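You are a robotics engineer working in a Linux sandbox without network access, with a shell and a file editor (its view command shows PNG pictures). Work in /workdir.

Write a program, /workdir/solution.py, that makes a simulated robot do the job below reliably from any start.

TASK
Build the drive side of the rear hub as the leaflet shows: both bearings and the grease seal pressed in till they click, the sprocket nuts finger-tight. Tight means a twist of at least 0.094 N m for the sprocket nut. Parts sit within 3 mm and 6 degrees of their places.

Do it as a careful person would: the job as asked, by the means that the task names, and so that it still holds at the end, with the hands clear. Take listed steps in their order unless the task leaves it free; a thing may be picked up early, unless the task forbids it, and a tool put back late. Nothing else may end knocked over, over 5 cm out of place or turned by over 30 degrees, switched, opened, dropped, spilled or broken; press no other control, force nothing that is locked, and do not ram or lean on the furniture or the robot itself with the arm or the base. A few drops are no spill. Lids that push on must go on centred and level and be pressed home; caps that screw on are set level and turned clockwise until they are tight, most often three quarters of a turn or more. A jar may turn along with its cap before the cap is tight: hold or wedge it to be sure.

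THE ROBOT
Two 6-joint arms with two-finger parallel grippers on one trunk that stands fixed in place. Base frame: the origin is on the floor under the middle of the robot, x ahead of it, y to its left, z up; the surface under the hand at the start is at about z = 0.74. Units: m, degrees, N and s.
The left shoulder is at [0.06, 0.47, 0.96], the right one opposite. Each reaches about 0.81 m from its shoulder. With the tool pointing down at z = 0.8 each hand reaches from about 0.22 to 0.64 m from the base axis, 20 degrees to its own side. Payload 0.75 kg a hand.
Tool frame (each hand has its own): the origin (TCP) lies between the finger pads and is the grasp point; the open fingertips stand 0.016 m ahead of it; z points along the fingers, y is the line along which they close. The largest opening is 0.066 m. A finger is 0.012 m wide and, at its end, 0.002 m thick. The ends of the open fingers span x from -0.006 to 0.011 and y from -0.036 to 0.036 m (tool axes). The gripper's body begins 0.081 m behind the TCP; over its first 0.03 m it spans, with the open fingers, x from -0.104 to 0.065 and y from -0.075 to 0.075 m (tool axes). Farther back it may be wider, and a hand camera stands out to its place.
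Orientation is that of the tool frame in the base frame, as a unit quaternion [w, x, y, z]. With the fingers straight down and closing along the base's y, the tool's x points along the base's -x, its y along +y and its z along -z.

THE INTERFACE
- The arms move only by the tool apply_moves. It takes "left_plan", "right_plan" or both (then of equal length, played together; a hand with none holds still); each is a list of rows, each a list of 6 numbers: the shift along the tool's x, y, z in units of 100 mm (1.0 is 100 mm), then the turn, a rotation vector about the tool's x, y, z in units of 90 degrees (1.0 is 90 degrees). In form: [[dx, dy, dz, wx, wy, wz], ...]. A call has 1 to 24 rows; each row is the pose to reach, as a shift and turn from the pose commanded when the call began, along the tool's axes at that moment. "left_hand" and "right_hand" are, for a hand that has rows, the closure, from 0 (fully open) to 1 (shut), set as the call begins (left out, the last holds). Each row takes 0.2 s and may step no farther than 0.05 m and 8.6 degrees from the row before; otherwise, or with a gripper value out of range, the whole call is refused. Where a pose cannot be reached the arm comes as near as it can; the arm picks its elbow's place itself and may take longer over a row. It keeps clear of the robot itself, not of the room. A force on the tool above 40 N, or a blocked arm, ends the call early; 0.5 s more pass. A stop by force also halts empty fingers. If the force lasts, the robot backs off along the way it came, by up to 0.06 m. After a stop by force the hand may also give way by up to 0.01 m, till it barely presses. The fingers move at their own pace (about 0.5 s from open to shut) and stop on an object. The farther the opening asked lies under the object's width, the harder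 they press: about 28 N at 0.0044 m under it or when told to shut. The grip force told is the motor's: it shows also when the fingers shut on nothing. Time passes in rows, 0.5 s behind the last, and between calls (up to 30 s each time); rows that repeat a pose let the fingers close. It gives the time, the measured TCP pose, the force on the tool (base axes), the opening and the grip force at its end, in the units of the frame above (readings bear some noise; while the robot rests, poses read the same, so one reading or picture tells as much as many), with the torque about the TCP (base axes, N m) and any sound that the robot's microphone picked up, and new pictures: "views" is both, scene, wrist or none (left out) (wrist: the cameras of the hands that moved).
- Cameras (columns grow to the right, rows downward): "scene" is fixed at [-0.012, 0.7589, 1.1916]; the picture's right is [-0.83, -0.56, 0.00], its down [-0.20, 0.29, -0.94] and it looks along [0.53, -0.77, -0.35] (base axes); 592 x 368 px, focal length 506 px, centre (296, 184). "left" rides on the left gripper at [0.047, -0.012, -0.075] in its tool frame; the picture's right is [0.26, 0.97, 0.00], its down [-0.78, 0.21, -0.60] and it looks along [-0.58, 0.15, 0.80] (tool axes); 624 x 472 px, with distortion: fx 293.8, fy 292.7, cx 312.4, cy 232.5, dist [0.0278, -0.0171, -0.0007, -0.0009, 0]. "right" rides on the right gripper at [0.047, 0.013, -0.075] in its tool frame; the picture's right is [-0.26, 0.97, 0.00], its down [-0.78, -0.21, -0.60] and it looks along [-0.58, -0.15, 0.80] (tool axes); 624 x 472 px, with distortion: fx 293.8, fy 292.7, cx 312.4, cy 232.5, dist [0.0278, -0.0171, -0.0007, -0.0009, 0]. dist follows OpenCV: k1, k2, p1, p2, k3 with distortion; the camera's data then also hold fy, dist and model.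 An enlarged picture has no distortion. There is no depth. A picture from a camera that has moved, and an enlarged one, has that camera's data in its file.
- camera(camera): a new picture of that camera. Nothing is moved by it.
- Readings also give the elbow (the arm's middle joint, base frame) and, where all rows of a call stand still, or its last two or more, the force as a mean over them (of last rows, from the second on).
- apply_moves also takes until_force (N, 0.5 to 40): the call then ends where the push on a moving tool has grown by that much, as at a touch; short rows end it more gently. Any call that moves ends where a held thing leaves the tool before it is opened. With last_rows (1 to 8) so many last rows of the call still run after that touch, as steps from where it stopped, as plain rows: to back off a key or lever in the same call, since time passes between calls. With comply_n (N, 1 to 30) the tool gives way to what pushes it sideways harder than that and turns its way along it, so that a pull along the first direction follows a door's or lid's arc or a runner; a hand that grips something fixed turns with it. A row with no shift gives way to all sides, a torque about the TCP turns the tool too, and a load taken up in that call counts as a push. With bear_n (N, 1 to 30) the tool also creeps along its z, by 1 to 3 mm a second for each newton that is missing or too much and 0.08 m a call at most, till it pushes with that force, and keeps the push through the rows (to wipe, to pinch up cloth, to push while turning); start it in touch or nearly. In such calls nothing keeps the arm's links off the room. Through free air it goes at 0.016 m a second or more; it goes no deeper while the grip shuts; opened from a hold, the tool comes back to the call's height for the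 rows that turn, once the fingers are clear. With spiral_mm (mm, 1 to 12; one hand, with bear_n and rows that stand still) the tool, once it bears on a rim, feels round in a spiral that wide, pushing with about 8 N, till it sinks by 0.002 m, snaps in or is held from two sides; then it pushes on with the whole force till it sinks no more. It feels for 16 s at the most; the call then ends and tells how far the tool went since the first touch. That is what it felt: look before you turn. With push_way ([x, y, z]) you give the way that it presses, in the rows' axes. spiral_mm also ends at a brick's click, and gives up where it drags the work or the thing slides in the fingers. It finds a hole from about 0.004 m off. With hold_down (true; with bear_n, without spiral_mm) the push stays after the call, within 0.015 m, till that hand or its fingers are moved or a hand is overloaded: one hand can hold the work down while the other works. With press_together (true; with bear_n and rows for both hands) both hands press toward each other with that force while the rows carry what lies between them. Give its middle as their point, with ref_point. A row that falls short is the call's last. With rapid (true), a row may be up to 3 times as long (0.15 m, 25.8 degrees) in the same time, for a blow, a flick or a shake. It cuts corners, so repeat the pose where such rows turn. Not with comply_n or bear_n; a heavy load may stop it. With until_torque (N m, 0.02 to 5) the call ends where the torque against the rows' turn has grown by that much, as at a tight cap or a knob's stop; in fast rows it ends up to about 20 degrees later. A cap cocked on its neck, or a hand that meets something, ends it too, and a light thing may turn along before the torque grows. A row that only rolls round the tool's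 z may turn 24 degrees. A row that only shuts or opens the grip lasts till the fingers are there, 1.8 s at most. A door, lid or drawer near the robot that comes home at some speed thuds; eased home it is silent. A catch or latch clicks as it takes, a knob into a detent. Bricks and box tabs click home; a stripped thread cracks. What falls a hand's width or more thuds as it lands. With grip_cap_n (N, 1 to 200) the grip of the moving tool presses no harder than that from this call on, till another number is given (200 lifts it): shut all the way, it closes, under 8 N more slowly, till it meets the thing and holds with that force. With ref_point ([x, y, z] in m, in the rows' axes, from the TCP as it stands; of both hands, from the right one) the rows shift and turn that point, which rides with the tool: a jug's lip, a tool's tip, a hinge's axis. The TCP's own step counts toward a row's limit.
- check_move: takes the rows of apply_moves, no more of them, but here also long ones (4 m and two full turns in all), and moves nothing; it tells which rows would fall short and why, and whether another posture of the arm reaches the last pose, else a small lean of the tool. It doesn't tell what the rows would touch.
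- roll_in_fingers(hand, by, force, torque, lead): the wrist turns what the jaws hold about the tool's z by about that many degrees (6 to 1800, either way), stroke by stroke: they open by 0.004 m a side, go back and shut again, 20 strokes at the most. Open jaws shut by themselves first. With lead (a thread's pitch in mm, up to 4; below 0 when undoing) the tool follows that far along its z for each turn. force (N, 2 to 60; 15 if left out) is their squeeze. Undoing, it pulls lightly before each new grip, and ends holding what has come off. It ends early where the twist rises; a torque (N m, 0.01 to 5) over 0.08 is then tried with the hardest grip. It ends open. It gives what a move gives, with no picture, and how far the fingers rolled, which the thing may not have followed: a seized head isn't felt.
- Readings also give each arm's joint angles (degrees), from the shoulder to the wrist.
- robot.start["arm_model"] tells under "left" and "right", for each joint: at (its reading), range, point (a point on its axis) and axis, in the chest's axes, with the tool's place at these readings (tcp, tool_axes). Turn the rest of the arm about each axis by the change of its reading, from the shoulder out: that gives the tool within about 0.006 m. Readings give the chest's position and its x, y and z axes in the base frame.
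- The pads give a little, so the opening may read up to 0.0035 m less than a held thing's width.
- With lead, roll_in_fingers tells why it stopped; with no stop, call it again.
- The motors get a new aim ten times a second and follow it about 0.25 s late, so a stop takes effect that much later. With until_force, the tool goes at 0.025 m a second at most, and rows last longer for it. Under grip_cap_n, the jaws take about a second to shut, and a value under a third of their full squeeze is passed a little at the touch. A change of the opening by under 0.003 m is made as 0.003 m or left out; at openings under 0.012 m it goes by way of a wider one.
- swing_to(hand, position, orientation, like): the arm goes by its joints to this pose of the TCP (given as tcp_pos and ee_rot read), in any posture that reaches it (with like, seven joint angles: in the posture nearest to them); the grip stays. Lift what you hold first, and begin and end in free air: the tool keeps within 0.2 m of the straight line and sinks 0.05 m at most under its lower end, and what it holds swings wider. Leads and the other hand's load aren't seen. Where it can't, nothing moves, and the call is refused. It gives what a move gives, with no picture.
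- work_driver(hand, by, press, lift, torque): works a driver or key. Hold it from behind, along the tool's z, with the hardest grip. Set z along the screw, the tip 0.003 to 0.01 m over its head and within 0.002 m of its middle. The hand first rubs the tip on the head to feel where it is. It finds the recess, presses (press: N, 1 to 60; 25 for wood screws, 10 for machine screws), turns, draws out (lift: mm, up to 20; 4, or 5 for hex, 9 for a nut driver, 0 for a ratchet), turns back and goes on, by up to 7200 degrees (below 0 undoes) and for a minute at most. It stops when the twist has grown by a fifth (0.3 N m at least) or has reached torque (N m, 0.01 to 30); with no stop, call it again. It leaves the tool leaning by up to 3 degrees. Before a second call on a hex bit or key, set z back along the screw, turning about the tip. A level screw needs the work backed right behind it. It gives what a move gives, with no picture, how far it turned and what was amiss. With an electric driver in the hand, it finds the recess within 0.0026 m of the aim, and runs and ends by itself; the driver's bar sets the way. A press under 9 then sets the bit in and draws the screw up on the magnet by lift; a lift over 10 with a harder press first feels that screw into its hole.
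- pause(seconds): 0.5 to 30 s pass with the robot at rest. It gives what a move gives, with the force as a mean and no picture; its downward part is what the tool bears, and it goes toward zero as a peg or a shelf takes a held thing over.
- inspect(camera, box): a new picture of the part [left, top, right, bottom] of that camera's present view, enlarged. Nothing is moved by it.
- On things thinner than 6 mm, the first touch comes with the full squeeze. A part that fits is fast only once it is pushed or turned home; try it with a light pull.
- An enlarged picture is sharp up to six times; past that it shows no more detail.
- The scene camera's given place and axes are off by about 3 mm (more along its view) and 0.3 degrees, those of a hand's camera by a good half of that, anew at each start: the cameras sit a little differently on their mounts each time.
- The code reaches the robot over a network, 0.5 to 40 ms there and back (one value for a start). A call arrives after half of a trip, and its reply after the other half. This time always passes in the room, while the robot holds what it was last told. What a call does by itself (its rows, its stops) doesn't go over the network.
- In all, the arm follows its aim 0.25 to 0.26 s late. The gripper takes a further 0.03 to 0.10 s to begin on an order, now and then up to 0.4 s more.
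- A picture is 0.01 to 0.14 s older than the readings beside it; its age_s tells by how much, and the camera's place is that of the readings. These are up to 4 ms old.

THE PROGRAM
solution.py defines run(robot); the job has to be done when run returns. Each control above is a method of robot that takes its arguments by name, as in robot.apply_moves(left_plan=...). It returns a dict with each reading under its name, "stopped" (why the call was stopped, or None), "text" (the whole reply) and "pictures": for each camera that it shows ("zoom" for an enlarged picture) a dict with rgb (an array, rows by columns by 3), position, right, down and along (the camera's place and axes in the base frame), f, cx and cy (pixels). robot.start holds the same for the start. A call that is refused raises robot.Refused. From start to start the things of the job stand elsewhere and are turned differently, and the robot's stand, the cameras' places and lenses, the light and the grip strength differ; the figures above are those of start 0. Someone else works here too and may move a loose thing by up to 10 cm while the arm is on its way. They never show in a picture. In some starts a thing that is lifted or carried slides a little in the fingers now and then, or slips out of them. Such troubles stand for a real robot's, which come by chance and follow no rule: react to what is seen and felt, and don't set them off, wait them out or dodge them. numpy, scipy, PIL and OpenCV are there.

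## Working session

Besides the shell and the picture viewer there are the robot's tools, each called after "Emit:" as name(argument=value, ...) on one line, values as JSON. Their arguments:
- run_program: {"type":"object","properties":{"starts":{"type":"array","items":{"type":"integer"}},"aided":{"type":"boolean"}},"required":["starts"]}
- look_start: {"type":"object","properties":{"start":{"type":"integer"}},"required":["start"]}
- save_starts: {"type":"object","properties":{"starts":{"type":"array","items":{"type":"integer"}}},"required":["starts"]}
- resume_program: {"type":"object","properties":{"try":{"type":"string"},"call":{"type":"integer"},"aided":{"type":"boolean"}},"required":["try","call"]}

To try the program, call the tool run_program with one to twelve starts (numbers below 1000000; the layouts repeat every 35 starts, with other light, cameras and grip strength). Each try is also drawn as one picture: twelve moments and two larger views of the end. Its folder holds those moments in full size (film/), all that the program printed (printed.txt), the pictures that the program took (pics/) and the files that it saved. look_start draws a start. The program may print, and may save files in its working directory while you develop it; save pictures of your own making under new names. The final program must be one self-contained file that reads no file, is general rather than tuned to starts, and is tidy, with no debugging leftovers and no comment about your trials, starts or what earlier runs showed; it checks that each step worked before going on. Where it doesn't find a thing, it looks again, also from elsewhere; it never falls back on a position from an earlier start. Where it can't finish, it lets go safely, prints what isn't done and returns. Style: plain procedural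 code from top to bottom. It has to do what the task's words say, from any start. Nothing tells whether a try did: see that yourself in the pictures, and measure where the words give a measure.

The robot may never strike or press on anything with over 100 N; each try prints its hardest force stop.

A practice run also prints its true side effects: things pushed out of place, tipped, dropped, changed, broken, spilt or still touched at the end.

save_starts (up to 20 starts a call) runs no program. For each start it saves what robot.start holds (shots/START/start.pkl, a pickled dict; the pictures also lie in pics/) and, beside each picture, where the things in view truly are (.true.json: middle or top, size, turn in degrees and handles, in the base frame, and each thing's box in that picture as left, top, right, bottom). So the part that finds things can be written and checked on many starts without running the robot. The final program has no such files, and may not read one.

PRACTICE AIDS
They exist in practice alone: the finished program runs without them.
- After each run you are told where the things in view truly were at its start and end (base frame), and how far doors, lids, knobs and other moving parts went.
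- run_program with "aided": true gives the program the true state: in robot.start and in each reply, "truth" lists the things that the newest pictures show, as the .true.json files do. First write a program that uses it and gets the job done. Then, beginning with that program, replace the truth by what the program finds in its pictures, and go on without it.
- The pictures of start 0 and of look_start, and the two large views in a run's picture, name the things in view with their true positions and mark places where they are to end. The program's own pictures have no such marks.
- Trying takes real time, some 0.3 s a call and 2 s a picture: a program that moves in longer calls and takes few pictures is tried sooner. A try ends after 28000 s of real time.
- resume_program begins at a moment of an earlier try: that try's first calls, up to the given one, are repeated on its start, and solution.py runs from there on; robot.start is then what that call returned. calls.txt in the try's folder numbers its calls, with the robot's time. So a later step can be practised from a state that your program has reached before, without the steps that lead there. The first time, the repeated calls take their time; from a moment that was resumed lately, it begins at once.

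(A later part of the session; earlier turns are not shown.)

```bash
cd /workdir/runs; for s in 1 2; do echo == $s; grep -v "^carrier \[" 058_start$s/printed.txt | cut -c1-170 | sed -n 1,42p | grep -v "rise\|doubt"; done; echo; grep O-ring 058_start1/fits.txt | head -20
```

```text
== 1
STOCK True missing [] sim 239 real 430 call 118
   in [-0.6  0.5 -0.8] [-0.1  0.3 -5.3] 6.0
   seen tube 0.93 145 [ 1.5  0.1  2.2  0.2 -1.5  0. ]
DONE tube sim 283 real 497 call 144
   in [ 0.6  0.3 -1. ] [-0.1  0.1 -6.1] 6.0
   seen hub bearing 0.96 387 [ 0.   0.1  1.8 -0.2  0.7  0. ]
  !! 184 apply_moves heard: snap
   pressed 20 [ 0.9 -1.1  0.7 -0.8  0.   0.4]
   seen hub bearing 1.0 332 [ 0.1 -0.1  0.4  0.1 -0.1  0. ]
DONE hub bearing sim 341 real 574 call 189
   in [-0.1  0.4  0.4] [-0.1  1.8 -5.8] 6.0
   seen rubber 0.86 387 [ 0.3  0.2  1.   0.  -0.6  0.5]
DONE rubber sim 382 real 635 call 215
   in [-0.   0.2 -1.7] [-1.4  1.4 -3.9] 6.0
   seen rubber 0.93 400 [-0.1 -0.6  1.   0.  -0.1  0.1]
DONE rubber sim 417 real 688 call 239
   in [-0.5  1.6 -0.7] [-0.   2.3 -4.1] 6.0
   seen rubber 0.87 363 [ 0.2  1.3  0.9  0.  -0.4  0.5]
DONE rubber sim 458 real 749 call 267
   in [1.2 0.1 0.7] [-3.   1.4 -4. ] 6.0
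   seen rubber 0.91 384 [ 0.5  0.9  0.8  0.2  0.1 -0.7]
DONE rubber sim 500 real 797 call 296
   SET DOWN FAILED 3.5
   refound ['O-ring [73.8, 307.7, 14.4] t29 1.00'] sim 552 real 877 call 335
   SET DOWN FAILED 3.5
   refound ['O-ring [72.8, 309.3, 13.5] t29 1.00'] sim 590 real 924 call 364
== 2
STOCK True missing [] sim 249 real 464 call 129
   in [-0.8 -0.2 -2.6] [-0.7  0.1 -7.2] 6.0
   seen tube 0.76 33 [ 2.  -0.3  0.9 -0.1 -2.2  0. ]
DONE tube sim 291 real 519 call 158
   in [-0.5 -0.6 -0.5] [-0.1  0.1 -5.2] 6.0
   seen hub bearing 0.97 350 [-0.2  0.   1.5  0.   0.7 -0. ]
  !! 195 apply_moves heard: snap
   pressed 24 [ 1.3 -1.3  0.9  0.8 -1.3 -0.8]
   seen hub bearing 0.99 340 [ 0.1  0.1  0.4  0.2 -0.2 -0. ]
DONE hub bearing sim 351 real 606 call 200
   in [-1.   0.5 -1.8] [-3.1 -1.  -4.2] 6.0
   seen rubber 0.78 358 [-1.3  0.7  1.2  0.9 -0.3  0.2]
DONE rubber sim 384 real 654 call 226
   in [-1.1 -0.1 -1.3] [-0.4  2.1 -5.8] 6.0
   seen rubber 0.76 400 [ 0.6  1.   1.   0.1 -0.4  0. ]
DONE rubber sim 434 real 739 call 260
   in [-1.3 -0.5 -4. ] [ 0.8  1.  -3.2] 6.0
   in [0.9 0.2 3.3] [ 0.1  1.9 -4.8] 6.0
   seen rubber 0.86 375 [-0.7 -0.1  0.9 -0.4 -0.1 -0.2]
DONE rubber sim 485 real 813 call 299
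   in [-0.8  0.7 -6.9] [-0.3  1.4 -6.8] 6.0
   seen rubber 0.84 379 [-0.1  1.3  0.8  0.3 -0.  -0. ]
DONE rubber sim 529 real 888 call 329

  f053 see_resting O-ring share 0.99 n240 d [0.9, 1.0, 1.7] [0.0, 0.4, 0.0]
  f054 see_held O-ring share 0.58 n146 d [2.1, 1.2, 3.6] [-3.4, 4.4, -1.0]
  f055 see_held O-ring share 0.52 n149 d [4.3, 0.3, 4.0] [-3.6, -0.8, 2.1]
  f056 see_held O-ring share 0.60 n141 d [0.1, 2.8, 5.8] [-2.0, 6.6, -2.9]
  f057 see_held O-ring share 0.32 n152 d [3.2, -1.1, -0.1] [-2.4, -1.4, 2.3]
  f058 see_held O-ring share 0.55 n141 d [-2.5, 2.2, 4.3] [-0.6, 11.1, -5.9]
  f059 see_held O-ring share 0.22 n146 d [1.0, -2.7, -3.2] [-1.4, -1.0, 2.5]
  f060 see_held O-ring share 0.33 n134 d [-3.2, 1.8, 1.3] [1.6, 8.5, -4.8]
  f062 see_held O-ring share 0.85 n145 d [-0.0, -0.4, 1.6] [-5.4, -1.1, 0.3]
  f063 see_held O-ring share 0.98 n146 d [-0.1, -0.3, -0.3] [-0.6, -0.5, 0.3]
  f064 see_resting O-ring share 1.00 n211 d [-0.5, 0.2, 0.8] [0.1, -0.1, 0.1]
  f065 see_held O-ring share 0.97 n135 d [-0.7, 1.2, 2.4] [0.9, -2.1, 0.9]
  f067 see_held O-ring share 0.96 n135 d [0.1, -0.2, -0.4] [-0.8, -0.0, -0.1]
  f068 see_held O-ring share 0.96 n135 d [-0.1, 0.1, 0.5] [0.3, 0.2, -0.0]
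  f069 see_resting O-ring share 0.98 n213 d [0.4, 0.1, 1.4] [-0.1, 0.0, -0.0]
  f070 see_held O-ring share 0.97 n136 d [-0.3, -0.2, 2.2] [1.4, -0.2, 0.1]
  f072 see_held O-ring share 0.96 n136 d [0.0, -0.1, -0.0] [-0.4, -0.3, -0.1]
  f073 see_held O-ring share 0.98 n135 d [-0.0, 0.1, 0.3] [0.3, 0.0, 0.0]
  f074 see_resting O-ring share 0.99 n218 d [0.4, 0.4, 1.8] [-0.1, 0.1, -0.1]
  f075 see_held O-ring share 0.47 n135 d [-0.4, -0.6, 3.0] [-1.0, -2.2, 0.5]
```

```bash
cd /workdir/runs; for s in 9; do echo == $s; grep -v "^carrier \[" 058_start$s/printed.txt | cut -c1-170 | grep -v "   rise [0-9]\|doubt" | head -90; done; grep -v "^carrier \[" 058_start3/printed.txt | cut -c1-230 | head -14
```

```text
== 9
STOCK True missing [] sim 245 real 453 call 125
== tube left [ 59. 250.   0.] t 0 -> [ 0.  0. 26.] t 0 cost 0.2 3.2 tilt 15 15 w 19.5 rise 26
   in [-0.4  0.3  0.9] [-0.2  0.1 -6.1] 6.0
   seen tube 0.93 152 [ 0.8  0.4  2.   0.4 -0.9  0. ]
DONE tube sim 302 real 520 call 155
== hub bearing left [103. 178.   0.] t 0 -> [ 0.  0. 74.] t 0 cost 0.2 1.3 tilt 18 18 w 37.00000000000001 rise 10
   in [0.8 0.8 0. ] [ 0.1  0.1 -3.5] 6.0
   in [ 0.1 -0.2  0.7] [ 0.3 -0.1 -4.8] 6.0
   seen hub bearing 0.98 334 [ 0.1  0.1  1.6  0.1 -0.2 -0. ]
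   pressed 28 [ 1.1 -5.2 -0.6  0.7 -1.5 -1.1]
   seen hub bearing 0.99 359 [-0.1  0.   1.6  0.1 -0.3 -0. ]
  !! 222 apply_moves heard: snap
   pressed 24 [ 2.1 -0.4  0.8  0.7 -1.4 -0.5]
   seen hub bearing 0.99 351 [ 0.   0.1  0.5 -0.  -0.1  0. ]
DONE hub bearing sim 393 real 642 call 227
== rubber left [ 36. 139.   0.] t 0 -> [-44.  -0.  61.] t 0 cost 0.3 2.0 tilt 27 27 w 27.5 rise 14
   in [-0.6  0.1 -1.7] [-0.7  1.3 -6.4] 6.0
   seen rubber 0.94 346 [-0.2  0.8  0.7 -0.  -0.3  0.5]
DONE rubber sim 433 real 694 call 255
== rubber left [-35. 275.   0.] t 0 -> [ 0. 44. 61.] t 0 cost 0.3 2.0 tilt 27 27 w 27.5 rise 14
   in [-0.5  0.6 -0.3] [-1.8  1.3 -6. ] 6.0
   seen rubber 0.92 379 [ 0.4 -0.6  0.9  0.2 -0.1  1.2]
DONE rubber sim 470 real 740 call 282
== rubber left [-35. 213.   0.] t 0 -> [44.  0. 74.] t 8 cost 0.8 2.4 tilt 30 31 w 27.5 rise 2
   in [ 0.5 -0.9  0.4] [-1.   1.4 -8.8] 6.0
   seen rubber 0.94 329 [ 0.4  0.5  0.7 -0.  -0.   0.1]
DONE rubber sim 506 real 782 call 308
== rubber left [-204.  285.    5.] t 90 -> [-149.   -3.    8.] t 38 cost 0.2 5.2 tilt 12 53 w 19.0 rise 0
   refound ['rubber [-151.1, -3.9, 10.0] t0 0.99'] sim 542 real 823 call 332
== rubber left [-151.   -4.    0.] t 0 -> [ -0. -44.  61.] t 0 cost 0.3 2.1 tilt 27 27 w 27.5 rise 14
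   in [ 1.  -0.3 -0.3] [-1.7 -0.2 -7.5] 6.0
   seen rubber 0.91 348 [-0.2  0.1  1.   0.2  0.2  0.3]
DONE rubber sim 585 real 870 call 358
== O-ring left [ 71. 300.  14.] t 0 -> [ 0.  0. 80.] t 0 cost 1.7 1.8 tilt 20 20 w 4.0 rise 6
   SET DOWN FAILED 3.5
  !! 385 apply_moves stopped in row 1 (left hand): the force on the tool passed its limit at 40 N (the readings are from after the stop); the commanded pose is now the me
  !! 386 apply_moves stopped in row 8 (left hand): the force on the tool passed its limit at 40 N (the readings are from after the stop); the commanded pose is now the me
   refound ['O-ring [71.5, 295.2, 17.6] t0 1.00'] sim 629 real 931 call 393
== O-ring left [ 72. 295.  16.] t 0 -> [ 0.  0. 80.] t 0 cost 1.0 1.6 tilt 20 20 w 4.0 rise 6
   PICK FAILED 11.7 False
   refound ['O-ring [73.2, 293.7, 17.4] t0 0.97'] sim 651 real 968 call 409
== O-ring left [ 73. 294.  16.] t 0 -> [ 0.  0. 80.] t 0 cost 1.4 1.6 tilt 20 20 w 4.0 rise 6
   PICK FAILED 0.0 True
  !! 441 apply_moves heard: thud
   refound ['O-ring [-13.6, 151.9, 1.6] t0 1.00'] sim 696 real 1021 call 443
== O-ring left [-14. 152.   0.] t 0 -> [ 0.  0. 80.] t 0 cost 0.9 2.4 tilt 45 45 w 4.0 rise 8
   in [ 1.7 -0.6 -0.5] [-0.1 -0.8 -2.1] 1.5
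   seen O-ring 0.98 109 [ 0.3  0.2  0.9 -1.   3.3 -0. ]
   pressed 7 [-0.7  1.8 -1.8  0.2  0.5  0.8]
   seen O-ring 0.99 87 [ 0.  -0.  -0.4 -0.2  0.1 -0. ]
DONE O-ring sim 770 real 1113 call 497
== sleeve left [-67. 336.   0.] t 0 -> [ 0.  0. 86.] t 0 cost 0.2 0.2 tilt 15 15 w 16.6 rise 0
   in [-0.5  0.4  1. ] [-1.5  1.  -0.5] 6.0
   in [ 0.4  0.2 -0.2] [-0.6  0.3 -4.7] 6.0
   seen sleeve 0.97 215 [0.2 0.1 0.3 0.  0.1 0. ]
DONE sleeve sim 822 real 1185 call 539
== carrier right [  45. -185.    0.] t 0 -> [ 0.  0. 69.] t 0 cost 1.7 3.5 tilt 57 57 w 53.8 rise 0
  !! 552 apply_moves stopped in row 4 (right hand): the force on the tool passed its limit at 40 N (the readings are from after the stop); the commanded pose is now the m
   SET DOWN FAILED 53.4
  !! 564 apply_moves stopped in row 6 (right hand): the force on the tool passed its limit at 40 N (the readings are from after the stop); the commanded pose is now the m
  !! 567 apply_moves stopped in row 16 (right hand): the held thing left the tool; the commanded pose is now the measured one
  !! 568 apply_moves stopped in row 8 (right hand): the arm was blocked; the commanded pose is now the measured one
   refound ['carrier [10.6, -202.7, 20.2] t0 0.92'] sim 894 real 1295 call 585
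== carrier right [  10. -203.    0.] t 0 -> [ 0.  0. 69.] t 0 cost 2.6 4.0 tilt 51 51 w 53.8 rise 0
   in [0.6 0.  2.6] [-2.1 -2.2 -8.7] 6.0
   seen carrier 0.75 421 [-0.4  0.4  0.3 -0.   0.  -0.2]
DONE carrier sim 949 real 1382 call 629
== carrier bearing right [  79. -315.    0.] t 0 -> [-0.  0. 89.] t 0 cost 2.0 4.4 tilt 51 51 w 40.00000000000001 rise 16
  !! 642 apply_moves stopped in row 1 (right hand): the held thing left the tool; the commanded pose is now the measured one
   SET DOWN FAILED 0.0
   refound ['carrier bearing [82.9, -314.3, 6.2] t1 0.92'] sim 991 real 1425 call 657
== carrier bearing right [  83. -314.    0.] t 1 -> [-0.  0. 89.] t 0 cost 0.9 5.2 tilt 45 45 w 40.00000000000001 rise 16
   in [ 2.2 -0.7  4.4] [-0.6 -2.  -2.2] 4.2
   in [-0.  -1.1  0.4] [ 0.  -0.8 -3.5] 4.2
   seen carrier bearing 0.98 330 [-0.3  0.1  1.8 -0.1  0.1  0. ]
  !! 714 apply_moves heard: snap
   pressed 24 [ 1.4 -0.3  0.7  0.8 -1.  -0.4]
   seen carrier bearing 0.96 388 [-0.   0.1  0.6  0.3 -0.1 -0. ]
DONE carrier bearing sim 1066 real 1538 call 719
== seal right [  18. -325.    0.] t 1 -> [-131.  -72.    0.] t 0 cost 0.2 0.2 tilt 15 15 w 40.0 rise 0
  !! 737 apply_moves stopped in row 15 (right hand): the held thing left the tool; the commanded pose is now the measured one
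Traceback (most recent call last):
  File "solution.py", line 3, in run
    def run(robot): full(robot)
                    ~~~~^^^^^^^
  File "/workdir/dev/seq.py", line 50, in full
   doubt nut 0.87 [-135.   34.    5.] -> nut 0.87 [-135.   32.    5.]
STOCK True missing [] sim 240 real 450 call 121
== tube left [-251.  254.    1.] t 90 -> [-157. -117.    0.] t 0 cost 0.9 2.7 tilt 27 63 w 19.5 rise 0
  !! 122 apply_moves left hand out of reach, approached as far as the arm can: row 11 (row 11: the arm would meet the robot's body; short by 0.005 m and 0.0 degrees)
  !! 125 apply_moves left hand out of reach, approached as far as the arm can: row 1 (row 1: the arm would meet the robot's body; short by 0.011 m and 1.0 degrees)
  !! 126 apply_moves left hand out of reach, approached as far as the arm can: row 1 (row 1: the arm would meet the robot's body; short by 0.02 m and 5.0 degrees)
  !! 127 apply_moves left hand out of reach, approached as far as the arm can: row 1 (row 1: the arm would meet the robot's body; short by 0.02 m and 3.0 degrees)
  !! 128 apply_moves left hand out of reach, approached as far as the arm can: row 1 (row 1: the arm would meet the robot's body; short by 0.019 m and 3.0 degrees)
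  !! 129 apply_moves left hand out of reach, approached as far as the arm can: row 1 (row 1: the arm would meet the robot's body; short by 0.021 m and 3.0 degrees)
  !! 130 apply_moves left hand out of reach, approached as far as the arm can: row 1 (row 1: the arm would meet the robot's body; short by 0.02 m and 4.0 degrees)
  !! 131 apply_moves left hand out of reach, approached as far as the arm can: row 1 (row 1: the arm would meet the robot's body; short by 0.021 m and 4.0 degrees)
```

```bash
cd /workdir; ls; wc -l src/*.py dev/*.py; nproc; cat build.py; cat head.txt; cat solution.py
```

```text
__pycache__
build.py
dev
head.txt
pics
runs
shots
solution.py
src
start0
tools_view.py
   101 src/10_geometry.py
   192 src/20_shapes.py
    42 src/30_hand_shape.py
   189 src/40_vision.py
    83 src/45_parts.py
    80 src/50_arm.py
   217 src/60_motion.py
   168 src/70_looking.py
   260 src/72_finding.py
   224 src/75_planning.py
   302 src/80_handling.py
   117 src/85_nuts.py
   149 src/90_job.py
     9 dev/an.py
    37 dev/armsim.py
    44 dev/ba.py
    69 dev/ba2.py
    17 dev/bore.py
    19 dev/cam.py
    19 dev/det0.py
    44 dev/det1.py
    11 dev/det2.py
     9 dev/det3.py
    37 dev/dv.py
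     3 dev/ed.py
    52 dev/explib.py
    12 dev/fit1.py
    23 dev/fit2.py
    14 dev/fit3.py
    20 dev/fit4.py
    22 dev/flex0.py
    29 dev/flex1.py
    32 dev/flex2.py
    11 dev/hubmodel.py
    26 dev/kin.py
     9 dev/m.py
    11 dev/mnt.py
    15 dev/nutmap.py
    11 dev/nutp.py
    48 dev/nutx.py
    14 dev/ortho.py
    28 dev/pl1.py
    23 dev/pl2.py
    13 dev/pl3.py
     9 dev/plot.py
    23 dev/pock.py
     2 dev/prof.py
    14 dev/rect.py
    54 dev/seq.py
    38 dev/tp.py
    61 dev/xl.py
    20 dev/zoff.py
  3076 total
2
import glob,sys
head=open('head.txt').read()
body=''.join(l for f in sorted(glob.glob('src/*.py')) for l in open(f) if not l.rstrip().endswith('#D'))
open(sys.argv[1] if len(sys.argv)>1 else 'solution.py','w').write(head+body)
"""Builds the drive side of a rear hub with two soft arms and their hand cameras.

The hub is found first and serves to learn the errors of both arms. The loose parts are found by colour and outline.
Each is then measured where it lies, in the hand and at its seat, and is looked at again once it has been let go."""

import sys; sys.path.insert(0,'/workdir/dev')
from seq import *
def run(robot): full(robot)
```

```bash
cd /workdir; cat src/10_geometry.py src/45_parts.py src/50_arm.py src/60_motion.py
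```

```text
import itertools
import math
from types import SimpleNamespace

import cv2
import numpy as np
from scipy.spatial import KDTree
from scipy.spatial.transform import Rotation

MM = 0.001
DEG = math.pi / 180
UP = np.array([0.0, 0.0, 1.0])
ORIGIN = np.eye(4)


# ---------------------------------------------------------------- poses (4 x 4 matrices)

def unit(v):
    v = np.asarray(v, float)
    return v / (np.linalg.norm(v, axis=-1, keepdims=True) + 1e-12)


def turn(vector):
    return cv2.Rodrigues(np.array(vector, float))[0]


def spin(axis, angles):
    """Rotation matrices about the y (1) or z (2) axis, for any array of angles."""
    i, j = (2, 0) if axis == 1 else (0, 1)
    result = np.zeros(np.shape(angles) + (3, 3))
    result[..., axis, axis] = 1
    result[..., i, i] = result[..., j, j] = np.cos(angles)
    result[..., j, i] = np.sin(angles)
    result[..., i, j] = -result[..., j, i]
    return result


def turn_vector(rotation):
    return Rotation.from_matrix(rotation).as_rotvec()


def pose_of(position=(0, 0, 0), rotation=None):
    pose = np.eye(4)
    pose[:3, 3] = position
    if rotation is not None:
        pose[:3, :3] = rotation
    return pose


def inverse(pose):
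    return pose_of(-pose[:3, :3].T @ pose[:3, 3], pose[:3, :3].T)


def carry(pose, points):
    return np.asarray(points) @ pose[:3, :3].T + pose[:3, 3]


def shifted(pose, shift):
    return pose_of(pose[:3, 3] + shift, pose[:3, :3])


def nudged(pose, step):
    """The pose shifted by step[:3] and turned about its own origin by step[3:], in outer axes."""
    return pose_of(pose[:3, 3] + step[:3], turn(step[3:]) @ pose[:3, :3])


def step_between(start, end):
    return np.r_[end[:3, 3] - start[:3, 3], turn_vector(end[:3, :3] @ start[:3, :3].T)]


def turn_onto(a, b):
    """The smallest rotation that takes direction a to direction b."""
    axis = np.cross(a, b)
    if np.linalg.norm(axis) < 1e-9:
        axis = np.cross(a, [0.6, 0.8, 0.1])
    return turn(unit(axis) * angle_between(a, b))


def angle_between(a, b):
    return math.atan2(np.linalg.norm(np.cross(a, b)), float(np.dot(a, b)))


def wrapped(angle, period=2 * math.pi):
    return (angle + period / 2) % period - period / 2


def heading(angle):
    return np.array([math.cos(angle), math.sin(angle), 0.0])


def bearing_of(vector):
    return math.atan2(vector[1], vector[0])


def cross_matrix(v):
    return np.array([[0, -v[2], v[1]], [v[2], 0, -v[0]], [-v[1], v[0], 0]])


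def lever(offset):
    """Takes a shift and turn about one point to the same motion about another that lies `offset` away."""
    return np.block([[np.eye(3), -cross_matrix(offset)], [np.zeros((3, 3)), np.eye(3)]])


# ---------------------------------------------------------------- the hub, its tray and the parts

HUB = [lathe([(0, 50), (6, 50), (6, 127.5), (4.5, 129), (0, 129)]),
       lathe([(10.3, 19.5), (75, 19.5), (75, 22.5), (62.5, 22.5), (62.5, 53), (75, 53), (75, 56), (65, 56), (65, 83.3),
              (64.3, 84), (60.1, 84), (58.9, 82.8), (58.9, 61), (29, 61), (29, 79), (28, 80), (23, 80), (23, 85.4),
              (22.3, 86.1), (19.7, 86.1), (18.7, 85.1), (18.7, 74), (11.3, 74), (10.3, 73)]),
       prism(rectangle(-95, 95, -85, 85), 0, 9.7, spacing=4.1)]
HUB += [prism(rectangle(27, 61, -3.05, 3.05, (45 + 90 * k) * DEG), 61, 81, spacing=2.3, bevel=1.5) for k in range(4)]
SLAB = [prism(rectangle(-189.8, 119.8, -389.9, 389.9), -9, 0, spacing=3.1)]
TRAY = [prism(rectangle(-189.8, 119.8, y, y + 11.5), 0, 19.3, spacing=3.1) for y in (378.4, -389.9)]
TRAY += [lathe([(0, 0), (25.5, 0), (25.5, 14.2), (22.5, 14.2), (22.5, 16), (0, 16)], 70, 300)]
PROPS = [lathe([(31, 0), (48, 0), (48, 9.8), (31, 9.8)], -107, -270)]
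TABLE = -9 * MM
TABLE_EDGE = -232 * MM
STUDS = [50 * heading(k * 90 * DEG)[:2] for k in range(4)]
RUBBER_HALF = np.array([(-13.55, 3.6), (14, 3.6), (11.9, 15.9), (7.4, 27.1), (0, 37.9), (-13.55, 24.8)])
TEETH = [(radius * heading((k + share) * 2 * math.pi / 34))[:2] for k in range(34)
         for share, radius in ((-0.08, 72.2), (0.08, 72.2), (0.3, 65.5), (0.5, 64.5), (0.7, 65.5))]


def bearing_solids(inner, outer, shield):
    return [lathe([(inner + 0.7, 0), (shield[0], 0), (shield[1], 0), (outer - 0.8, 0), (outer, 0.8), (outer, 11.2),
                   (outer - 0.8, 12), (shield[1], 12), (shield[0], 12), (inner + 0.7, 12), (inner, 11.3), (inner, 0.7)])]


def kind_of(solids, mass, spots=((0, 0),), top=None, folds=0, flips=False):
    """`spots` are places on a part's top for a fingertip to push on, and `folds` is the number of turns about its
    axis that leave it the same, 0 for a round one."""
    points = np.vstack([solid.points for solid in solids])
    skin = points[np.unique(np.round(points / (2.5 * MM)), axis=0, return_index=True)[1]]
    height, radius = points[:, 2].max(), np.hypot(*points.T[:2]).max()
    return SimpleNamespace(solids=solids, mass=mass, folds=folds, flips=flips, skin=skin, height=height, radius=radius,
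                           reach=math.hypot(radius, height / 2),
                           spots=np.c_[np.array(spots) * MM, np.full(len(spots), top * MM if top else height)])


KINDS = {
    "hub": kind_of(HUB, 1.0, folds=1),
    "tube": kind_of([lathe(ring_profile(6.2, 9.75, 0, 46.5, 1, 0.8))], 0.06, polygon(8.3, 12), flips=True),
    "hub bearing": kind_of(bearing_solids(6.15, 18.5, (9, 15.65)), 0.06, polygon(14, 12), flips=True),
    "rubber": kind_of([prism(RUBBER_HALF, 1.1, 20, 1.4, 1.15),
                       prism(RUBBER_HALF[::-1] * [1, -1], 1.1, 20, 1.4, 1.15),
                       prism(rectangle(-12.2, 12.6, -3.6, 3.6), 0, 4.6)], 0.03,
                      [(x, side * y) for x, y in ((-8, 11), (7, 10), (-8, 22), (2, 25)) for side in (-1, 1)], folds=1),
    "O-ring": kind_of([cord_ring(25, 1.5)], 0.002, polygon(25.5, 16), flips=True),
    "sleeve": kind_of([lathe([(6.65, 0), (11.2, 0), (11.5, 0.3), (11.5, 2.5), (8.3, 2.5), (8.3, 13.7), (7.5, 14.5),
                              (6.65, 14.5), (6.25, 14.1), (6.25, 0.4)])], 0.015, polygon(7.6, 12)),
    "carrier": kind_of([lathe([(16, 17.3), (62.5, 17.3), (62.5, 20.6), (61.5, 21.6), (26.9, 21.6), (26.9, 38.2),
                               (26.4, 38.7), (20.2, 38.7), (20.2, 19.7), (16, 19.7)])]
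                       + [lathe([(0, 21.6), (3.8, 21.6), (3.8, 39.2), (3, 40), (0, 40)], *stud) for stud in STUDS]
                       + [prism(rectangle(32, 57, -3, 3, k * 90 * DEG), 0, 17.3, spacing=4) for k in range(4)], 0.25,
                       polygon(50, 8, 22.5 * DEG), 21.6, folds=4),
    "carrier bearing": kind_of(bearing_solids(8.55, 20, (11.2, 17.35)), 0.065, polygon(14.5, 12), flips=True),
    "seal": kind_of([lathe(ring_profile(12.4, 20, 0, 7.7, 1.2, 0.4))], 0.008, polygon(16.5, 12), flips=True),
    "collar": kind_of([lathe(ring_profile(6.2, 12, 0, 20, 1, 1))], 0.05, polygon(9.3, 12), flips=True),
    "sprocket": kind_of([prism(TEETH, 0, 5.9, spacing=3.7, holes=[polygon(27.7, 40)] + [
        polygon(4.4, 12, middle=stud) for stud in STUDS] + [
        polygon(11.3, 24, middle=49 * heading((45 + k * 90) * DEG)[:2]) for k in range(4)])], 0.3,
                        polygon(58, 8, 20 * DEG), folds=2),
    "nut": kind_of([lathe([(4.3, 0), (8.15, 0), (8.15, 1.2), (4.3, 1.2)]),
                    prism(polygon(7.5, 6), 1.2, 10, 0.9, holes=[polygon(4.3, 20)])], 0.008, folds=6),
    "driver": kind_of([lathe([(0, 0), (18, 0), (18, 51), (21, 51), (21, 60), (19, 62), (0, 62)])], 0.08),
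}
# A nut's thin flange doesn't keep it from lying level on one of its flats.
KINDS["nut"].skin = KINDS["nut"].skin[np.hypot(*KINDS["nut"].skin.T[:2]) < 7.6 * MM]


def middle_of(kind, pose):
    return carry(pose, UP * KINDS[kind].height / 2)


def obstacles(*ignored):
    return [(TRAY + PROPS, ORIGIN)] + [(KINDS[thing.kind].solids, thing.pose) for thing in cell.things
                                       if not any(thing is other for other in ignored)]


def floor_under(points, margin=0.0):
    """The height of the tray or the table under each point."""
    corners = SLAB[0].corners
    inside = (points[..., :2] > corners.min(0) - margin) & (points[..., :2] < corners.max(0) + margin)
    return np.where(inside.all(-1), 0.0, TABLE)


# ---------------------------------------------------------------- the arms' geometry
# An arm has two chains: `told` gives poses as the robot reads them, and `true` gives them in the frame of the
# work, whose origin lies on the tray under the hub's spindle.

HANDS = ("left", "right")
LOW_JOINTS = np.array([-120, -60, 12, -165, 14, -166]) * DEG
HIGH_JOINTS = np.array([120, 81, 150, 165, 121, 166]) * DEG


def links_of(chain, joints):
    """Elbow, wrist, tool pose and joint axes. The joints are waist, shoulder, elbow, forearm, wrist and hand."""
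    waist, shoulder, elbow, forearm, wrist, hand = np.moveaxis(joints + chain.offsets, -1, 0)
    plane = chain.axes @ spin(2, waist)
    upper, lower = plane @ spin(1, shoulder), plane @ spin(1, shoulder + elbow)
    rolled = lower @ spin(2, forearm)
    tool = np.zeros(plane.shape[:-2] + (4, 4))
    tool[..., :3, :3] = rolled @ spin(1, wrist) @ spin(2, hand)
    at_elbow = chain.shoulder + chain.lengths[0] * upper[..., 2]
    at_wrist = at_elbow + chain.lengths[1] * lower[..., 2]
    tool[..., :3, 3] = at_wrist + chain.lengths[2] * tool[..., :3, 2]
    tool[..., 3, 3] = 1
    axes = np.stack([plane[..., 2], plane[..., 1], plane[..., 1], lower[..., 2], rolled[..., 1], tool[..., :3, 2]], -2)
    return at_elbow, at_wrist, tool, axes


def tool_at(chain, joints):
    return links_of(chain, joints)[2]


def jacobian(chain, joints, point=None):
    """Shift (of the TCP or another point of the hand) and turn per turn of each joint."""
    elbow, wrist, tool, axes = links_of(chain, joints)
    pivots = np.array([chain.shoulder, chain.shoulder, elbow, wrist, wrist, wrist])
    return np.c_[np.cross(axes, (tool[:3, 3] if point is None else point) - pivots), axes].T


def joints_for(chain, tools):
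    """The joint angles for any array of tool poses; out of reach they leave the joints' ranges."""
    upper, lower, hand = chain.lengths
    reach = (tools[..., :3, 3] - hand * tools[..., :3, 2] - chain.shoulder) @ chain.axes
    waist = np.arctan2(reach[..., 1], reach[..., 0])
    elbow = np.arccos(np.clip(((reach ** 2).sum(-1) - upper ** 2 - lower ** 2) / (2 * upper * lower), -1, 1))
    shoulder = (np.arctan2(np.hypot(reach[..., 0], reach[..., 1]), reach[..., 2])
                - np.arctan2(lower * np.sin(elbow), upper + lower * np.cos(elbow)))
    rest = np.swapaxes(chain.axes @ spin(2, waist) @ spin(1, shoulder + elbow), -1, -2) @ tools[..., :3, :3]
    return np.stack([waist, shoulder, elbow, np.arctan2(rest[..., 1, 2], rest[..., 0, 2]),
                     np.arccos(np.clip(rest[..., 2, 2], -1, 1)), np.arctan2(rest[..., 2, 1], -rest[..., 2, 0])],
                    -1) - chain.offsets


def joint_margin(joints):
    """How far the joints are from their ends; a degree at the shoulder, with its long lever, counts for more."""
    return (np.minimum(joints - LOW_JOINTS, HIGH_JOINTS - joints) * [1, 3, 1, 1, 1, 1]).min(-1)


def read_pose(reply, hand):
    w, x, y, z = reply[hand + "_ee_rot"]
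    return pose_of(reply[hand + "_tcp_pos"], Rotation.from_quat([x, y, z, w]).as_matrix())


def new_arm(start, hand):
    model = start["arm_model"][hand]
    points = np.array(model["point"] + [model["tcp"]])[[1, 3, 5, 7]] + start["chest position"]
    told = SimpleNamespace(axes=np.eye(3), shoulder=points[0], offsets=np.zeros(6),
                           lengths=np.linalg.norm(np.diff(points, axis=0), axis=1))
    joints = joints_for(told, pose_of(points[-1], Rotation.from_matrix(np.array(model["tool_axes"]).T).as_matrix()))
    signs = np.sign((links_of(told, joints)[3] * np.delete(model["axis"], 2, 0)).sum(1))
    return SimpleNamespace(hand=hand, told=told, true=SimpleNamespace(**vars(told)), signs=signs,
                           zeros=joints - signs * np.delete(model["at"], 2) * DEG)


def read_joints(arm, reply):
    """The joint angles, refined by the finer reading of the tool's pose."""
    joints = arm.zeros + arm.signs * np.delete(reply[arm.hand + "_joint angles"], 2) * DEG
    weights = np.r_[np.ones(3) / (0.1 * MM), np.ones(3) / (0.05 * DEG)]
    slopes = jacobian(arm.told, joints) * weights[:, None]
    miss = step_between(tool_at(arm.told, joints), read_pose(reply, arm.hand)) * weights
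    return joints + np.linalg.solve(slopes.T @ slopes + np.eye(6) / (0.035 * DEG) ** 2, slopes.T @ miss)


# ---------------------------------------------------------------- moving a soft arm

WIDEST = 66 * MM
STIFFNESS = np.array([0.75, 4.6, 3.96, 0.18, 0.65, 0.18]) / DEG
LEAST_STEP = np.array([0.1, 0.25, 0.3, 0.35, 0.27, 0.2]) * DEG
cell = SimpleNamespace()


def command(name, **arguments):
    reply = getattr(cell.robot, name)(**arguments)
    take_readings(reply)
    return reply


def take_readings(reply):
    for arm in cell.arms:
        arm.joints, arm.read_mount = read_joints(arm, reply), None
        arm.gap = reply[arm.hand + "_finger_gap"]
        arm.wrench = np.r_[reply[arm.hand + "_wrist_force"], reply[arm.hand + "_wrist_torque"]]
        if reply["stopped"] and arm.hand in reply["stopped"]:
            arm.aim, arm.astray = read_pose(reply, arm.hand), True
    cell.clicks += any(line.startswith("heard") and ("snap" in line or "click" in line)
                       for line in reply["text"].splitlines())


def tool_of(arm, joints=None):
    """Where the tool truly is at these readings of the joints."""
    return tool_at(arm.true, arm.joints if joints is None else joints)


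def dead_band(arm, joints):
    """Middle and half width of the band in which each joint rests off its aim, from its sag and its friction."""
    elbow, wrist, tool, _ = links_of(arm.told, joints)
    load = -0.9 * sum(jacobian(arm.told, joints, point)[2] * (np.arange(6) < count) for point, count in (
        ((arm.told.shoulder + elbow) / 2, 2), ((elbow + wrist) / 2, 3), (wrist + 0.08 * tool[:3, 2], 6)))
    middle = np.array([0, 1.55, 0.9, 9.8, 1.3, 0]) * load * DEG
    if arm.held:
        weight = KINDS[arm.held.kind].mass * 9.81
        middle -= weight * jacobian(arm.told, joints, (tool @ arm.grasp)[:3, 3])[2] / STIFFNESS
    return middle + arm.bias, np.array([0.16, 0.2 + 0.75 * abs(load[1]), 0.36, 0.17, 0.19, 0.15]) * DEG


def spaced(arm, corners, pace):
    """Joint angles along a path, about `pace` apart at the tool; the first corner is left out."""
    path = []
    for start, end in zip(corners, corners[1:]):
        tools = tool_at(arm.told, start + np.linspace(0, 1, 9)[:, None] * (end - start))
        steps = np.array([step_between(a, b) for a, b in zip(tools, tools[1:])]) * 8
        count = math.ceil(max(np.linalg.norm(steps[:, :3], axis=1).max() / pace, 1e-3,
                              np.linalg.norm(steps[:, 3:], axis=1).max() / (7.8 * DEG)))
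        path += [start + (end - start) * (k + 1) / count for k in range(count)]
    return path


def play(arm, aims, **options):
    """Send joint aims as rows, rounded as the robot rounds them, which keeps its aim known. Tells whether they all
    ran. A warning that the held part is gone doesn't end the move, as a soft part also sets it off."""
    aims, warnings = list(aims), 0
    while aims:
        aims = spaced(arm, [joints_for(arm.told, arm.aim)] + aims, 46 * MM)
        part, aims, rows = np.array(aims[:24]), aims[24:], []
        for step in inverse(arm.aim) @ tool_at(arm.told, part):
            twist = np.round(turn_vector(step[:3, :3]) / (90 * DEG), 3)
            rotation = turn(twist * 90 * DEG)
            shift = np.round((step[:3, 3] + arm.told.lengths[2] * (rotation[:, 2] - step[:3, 2])) * 10, 3)
            rows.append(shift.tolist() + twist.tolist())
        arm.aim = arm.aim @ pose_of(shift / 10, rotation)
        reply = command("apply_moves", views="none", **{arm.hand + "_plan": rows}, **options)
        if reply["stopped"]:
            warnings += 1
            if "left the tool" not in reply["stopped"] or warnings > 3:
                return False
            cell.mishaps.append(carry(tool_of(arm), TIP))
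            aims = list(part[effort(arm, part + dead_band(arm, arm.joints)[0]).argmin():]) + aims
    return True


def follow(arm, path, free=True, load=0.0, **options):
    """Take the joints along a path of readings, leading each through its dead band and by the give that a load
    (joint torques) causes. In free air, learn where the bands lie."""
    aims, previous = [], arm.joints
    lead = joints_for(arm.told, arm.aim) - arm.joints + dead_band(arm, arm.joints)[0]
    for joints in path:
        middle, half = dead_band(arm, joints)
        way = (joints - previous) / (0.03 * DEG)
        lead = np.clip(lead, -half, half)
        lead = lead + np.minimum(np.abs(way), 1) * (np.sign(way) * half - lead)
        aims.append(joints - middle + lead + load / STIFFNESS)
        before, previous = previous, joints
    done = play(arm, aims, **options)
    if done and free:
        middle, half = dead_band(arm, arm.joints)
        lag, moved = arm.joints - joints_for(arm.told, arm.aim) - middle, arm.joints - before
        slid = (np.abs(moved) > 0.4 * LEAST_STEP) & ((len(path) == 1) | (moved * way > 0) & (np.abs(way) > 1))
        arm.bias = arm.bias + 0.45 * (lag - np.where(slid, -np.sign(moved) * half, np.clip(lag, -half, half)))
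    return done


def miss_of(arm, goal, point):
    tool = tool_of(arm)
    return np.r_[carry(goal, point) - carry(tool, point), turn_vector(goal[:3, :3] @ tool[:3, :3].T)]


def correction(arm, goal, point):
    """Joint steps that mend a small miss. A joint sticks and then jumps, so as few as will do are used."""
    weights = 1 / np.r_[0.4 * MM, 0.4 * MM, 0.8 * MM, [0.6 * DEG] * 3]
    slopes = jacobian(arm.true, arm.joints, carry(tool_of(arm), point)) * weights[:, None]
    miss, choices = miss_of(arm, goal, point) * weights, []
    for used in itertools.product((0, 1), repeat=6):
        chosen = slopes * used
        step = np.linalg.solve(chosen.T @ chosen + np.eye(6) / (2 * DEG) ** 2, chosen.T @ miss)
        step = np.sign(step) * np.maximum(np.abs(step), 0.8 * LEAST_STEP) * used
        choices.append((((miss - slopes @ step) ** 2).sum() + ((0.35 * chosen * LEAST_STEP) ** 2).sum(), step))
    return min(choices, key=lambda choice: choice[0])[1]


def settle(arm, goal, point=(0, 0, 0.012), aside=0.7 * MM, along=1.2 * MM, tries=8):
    """Close in on a pose until a point of the tool is within `aside` across and `along` in height."""
    for attempt in range(tries + 1):
        miss, slack = miss_of(arm, goal, point), 1 + 0.06 * attempt
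        if np.hypot(*miss[:2]) < aside * slack and abs(miss[2]) < along * slack and np.linalg.norm(miss[3:]) < 1.5 * DEG:
            return True
        joints = np.clip(arm.joints + correction(arm, goal, point), LOW_JOINTS - 3 * DEG, HIGH_JOINTS + 3 * DEG)
        if attempt == tries or not follow(arm, [joints]):
            return False


def within_reach(arm, tool):
    """Joint readings for a pose, drawn in toward the shoulder if the arm is too short."""
    upper, lower, hand = arm.true.lengths
    reach = tool[:3, 3] - hand * tool[:3, 2] - arm.true.shoulder
    longest = upper ** 2 + lower ** 2 + 2 * upper * lower * math.cos(LOW_JOINTS[2] + arm.true.offsets[2])
    excess = max(0.0, math.hypot(*reach[:2]) - math.sqrt(longest - reach[2] ** 2))
    return np.clip(joints_for(arm.true, shifted(tool, -excess * heading(bearing_of(reach)))), LOW_JOINTS, HIGH_JOINTS)


def slide(arm, goal, pace=20 * MM, free=True, **options):
    """Move the tool in a straight line."""
    start = tool_of(arm)
    step = step_between(start, goal)
    count = math.ceil(max(np.linalg.norm(step[:3]) / pace, np.linalg.norm(step[3:]) / (7 * DEG), 1e-3))
    path = [within_reach(arm, nudged(start, step * (k + 1) / count)) for k in range(count)]
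    return follow(arm, path, free, **options)


def open_to(arm, gap):
    return {arm.hand + "_hand": float(np.clip(1 - gap / WIDEST, 0, 1))}


def grip(arm, gap, force=200):
    """Set the opening. With a capped force the jaws are slow, and get more time."""
    options = {arm.hand + "_plan": [[0] * 6], **open_to(arm, gap)}
    for _ in range(1 if force == 200 else 3):
        command("apply_moves", views="none", grip_cap_n=force, **options)


def room_for(arm, joints, balls, bodies, enough=12 * MM, floor=True):
    """The clearance of the forearm and of balls that ride on the tool, for an array of joint readings."""
    elbow, wrist, tools, _ = links_of(arm.true, joints)
    forearm = wrist[:, None] + np.array([0.15, 0.3, 0.45, 0.6])[:, None] * (elbow - wrist)[:, None]
    clouds = np.concatenate([balls[..., :3] @ np.swapaxes(tools[:, :3, :3], 1, 2) + tools[:, None, :3, 3], forearm], 1)
    radii = np.r_[balls.reshape((-1,) + balls.shape[-2:])[0, :, 3], [38 * MM] * 4]
    room = clearance(clouds, radii, bodies, enough)
    return np.minimum(room, (clouds[..., 2] - radii - floor_under(clouds, 1 * MM)).min(1)) if floor else room


def moving_balls(arm):
    balls = hand_cloud(arm.gap)
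    if arm.held:
        points = carry(arm.grasp, KINDS[arm.held.kind].skin)
        balls = np.vstack([balls, np.c_[points, np.zeros(len(points))]])
    return balls


def raised(arm, joints, balls, level):
    tool = tool_of(arm, joints)
    rise = level - (carry(tool, balls[:, :3])[:, 2] - balls[:, 3]).min()
    return within_reach(arm, shifted(tool, UP * rise)) if rise > 0 else joints


def travel(arm, goal, **options):
    """Take the arm to these joint readings over everything in between."""
    arm.parked = False
    balls, bodies = moving_balls(arm), obstacles(arm.held)
    needed = min(20 * MM, room_for(arm, np.array([arm.joints, goal]), balls, bodies, 20 * MM).min()) - 1 * MM
    straight = [arm.joints] + spaced(arm, [arm.joints, goal], 40 * MM)
    for level in TABLE + np.array([0, 50, 80, 120, 150, 180, 210, 240]) * MM:
        corners = [arm.joints] + [raised(arm, joints, balls, level) for joints in straight] + [goal]
        corners = [joints for k, joints in enumerate(corners) if k == 0 or np.any(joints != corners[k - 1])]
        path = np.array(spaced(arm, corners, 15 * MM) + [goal])
        away = np.minimum(*(np.linalg.norm((tool_of(arm, path) - tool_of(arm, end))[:, :3, 3], axis=1)
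                            for end in (arm.joints, goal)))
        if np.all(room_for(arm, path, balls, bodies, 20 * MM) > np.minimum(needed + 0.2 * away, 19 * MM)):
            break
    arm.bias = arm.bias * (arm.astray or np.abs(goal - arm.joints).max() < 20 * DEG)
    return follow(arm, spaced(arm, corners, 42 * MM) + [goal], **options)


def park(arm):
    """Fold the arm away on its own side; a swing there also makes its aim known again."""
    joints = np.array([-8 * np.sign(arm.told.shoulder[1]), -8, 95, 0, 85, np.clip(arm.joints[5] / DEG, -150, 150)]) * DEG
    travel(arm, joints)
    arm.parked = True
    if arm.astray:
        tool = tool_at(arm.told, joints)
        position, (x, y, z, w) = np.round(tool[:3, 3], 3), np.round(Rotation.from_matrix(tool[:3, :3]).as_quat(), 3)
        command("swing_to", hand=arm.hand, position=position.tolist(), orientation=[float(v) for v in (w, x, y, z)])
        arm.aim = pose_of(position, Rotation.from_quat([x, y, z, w]).as_matrix())
        arm.bias, arm.astray = np.zeros(6), False


def take_turn(arm):
    for other in cell.arms:
        if other is not arm and not other.parked:
            park(other)
```

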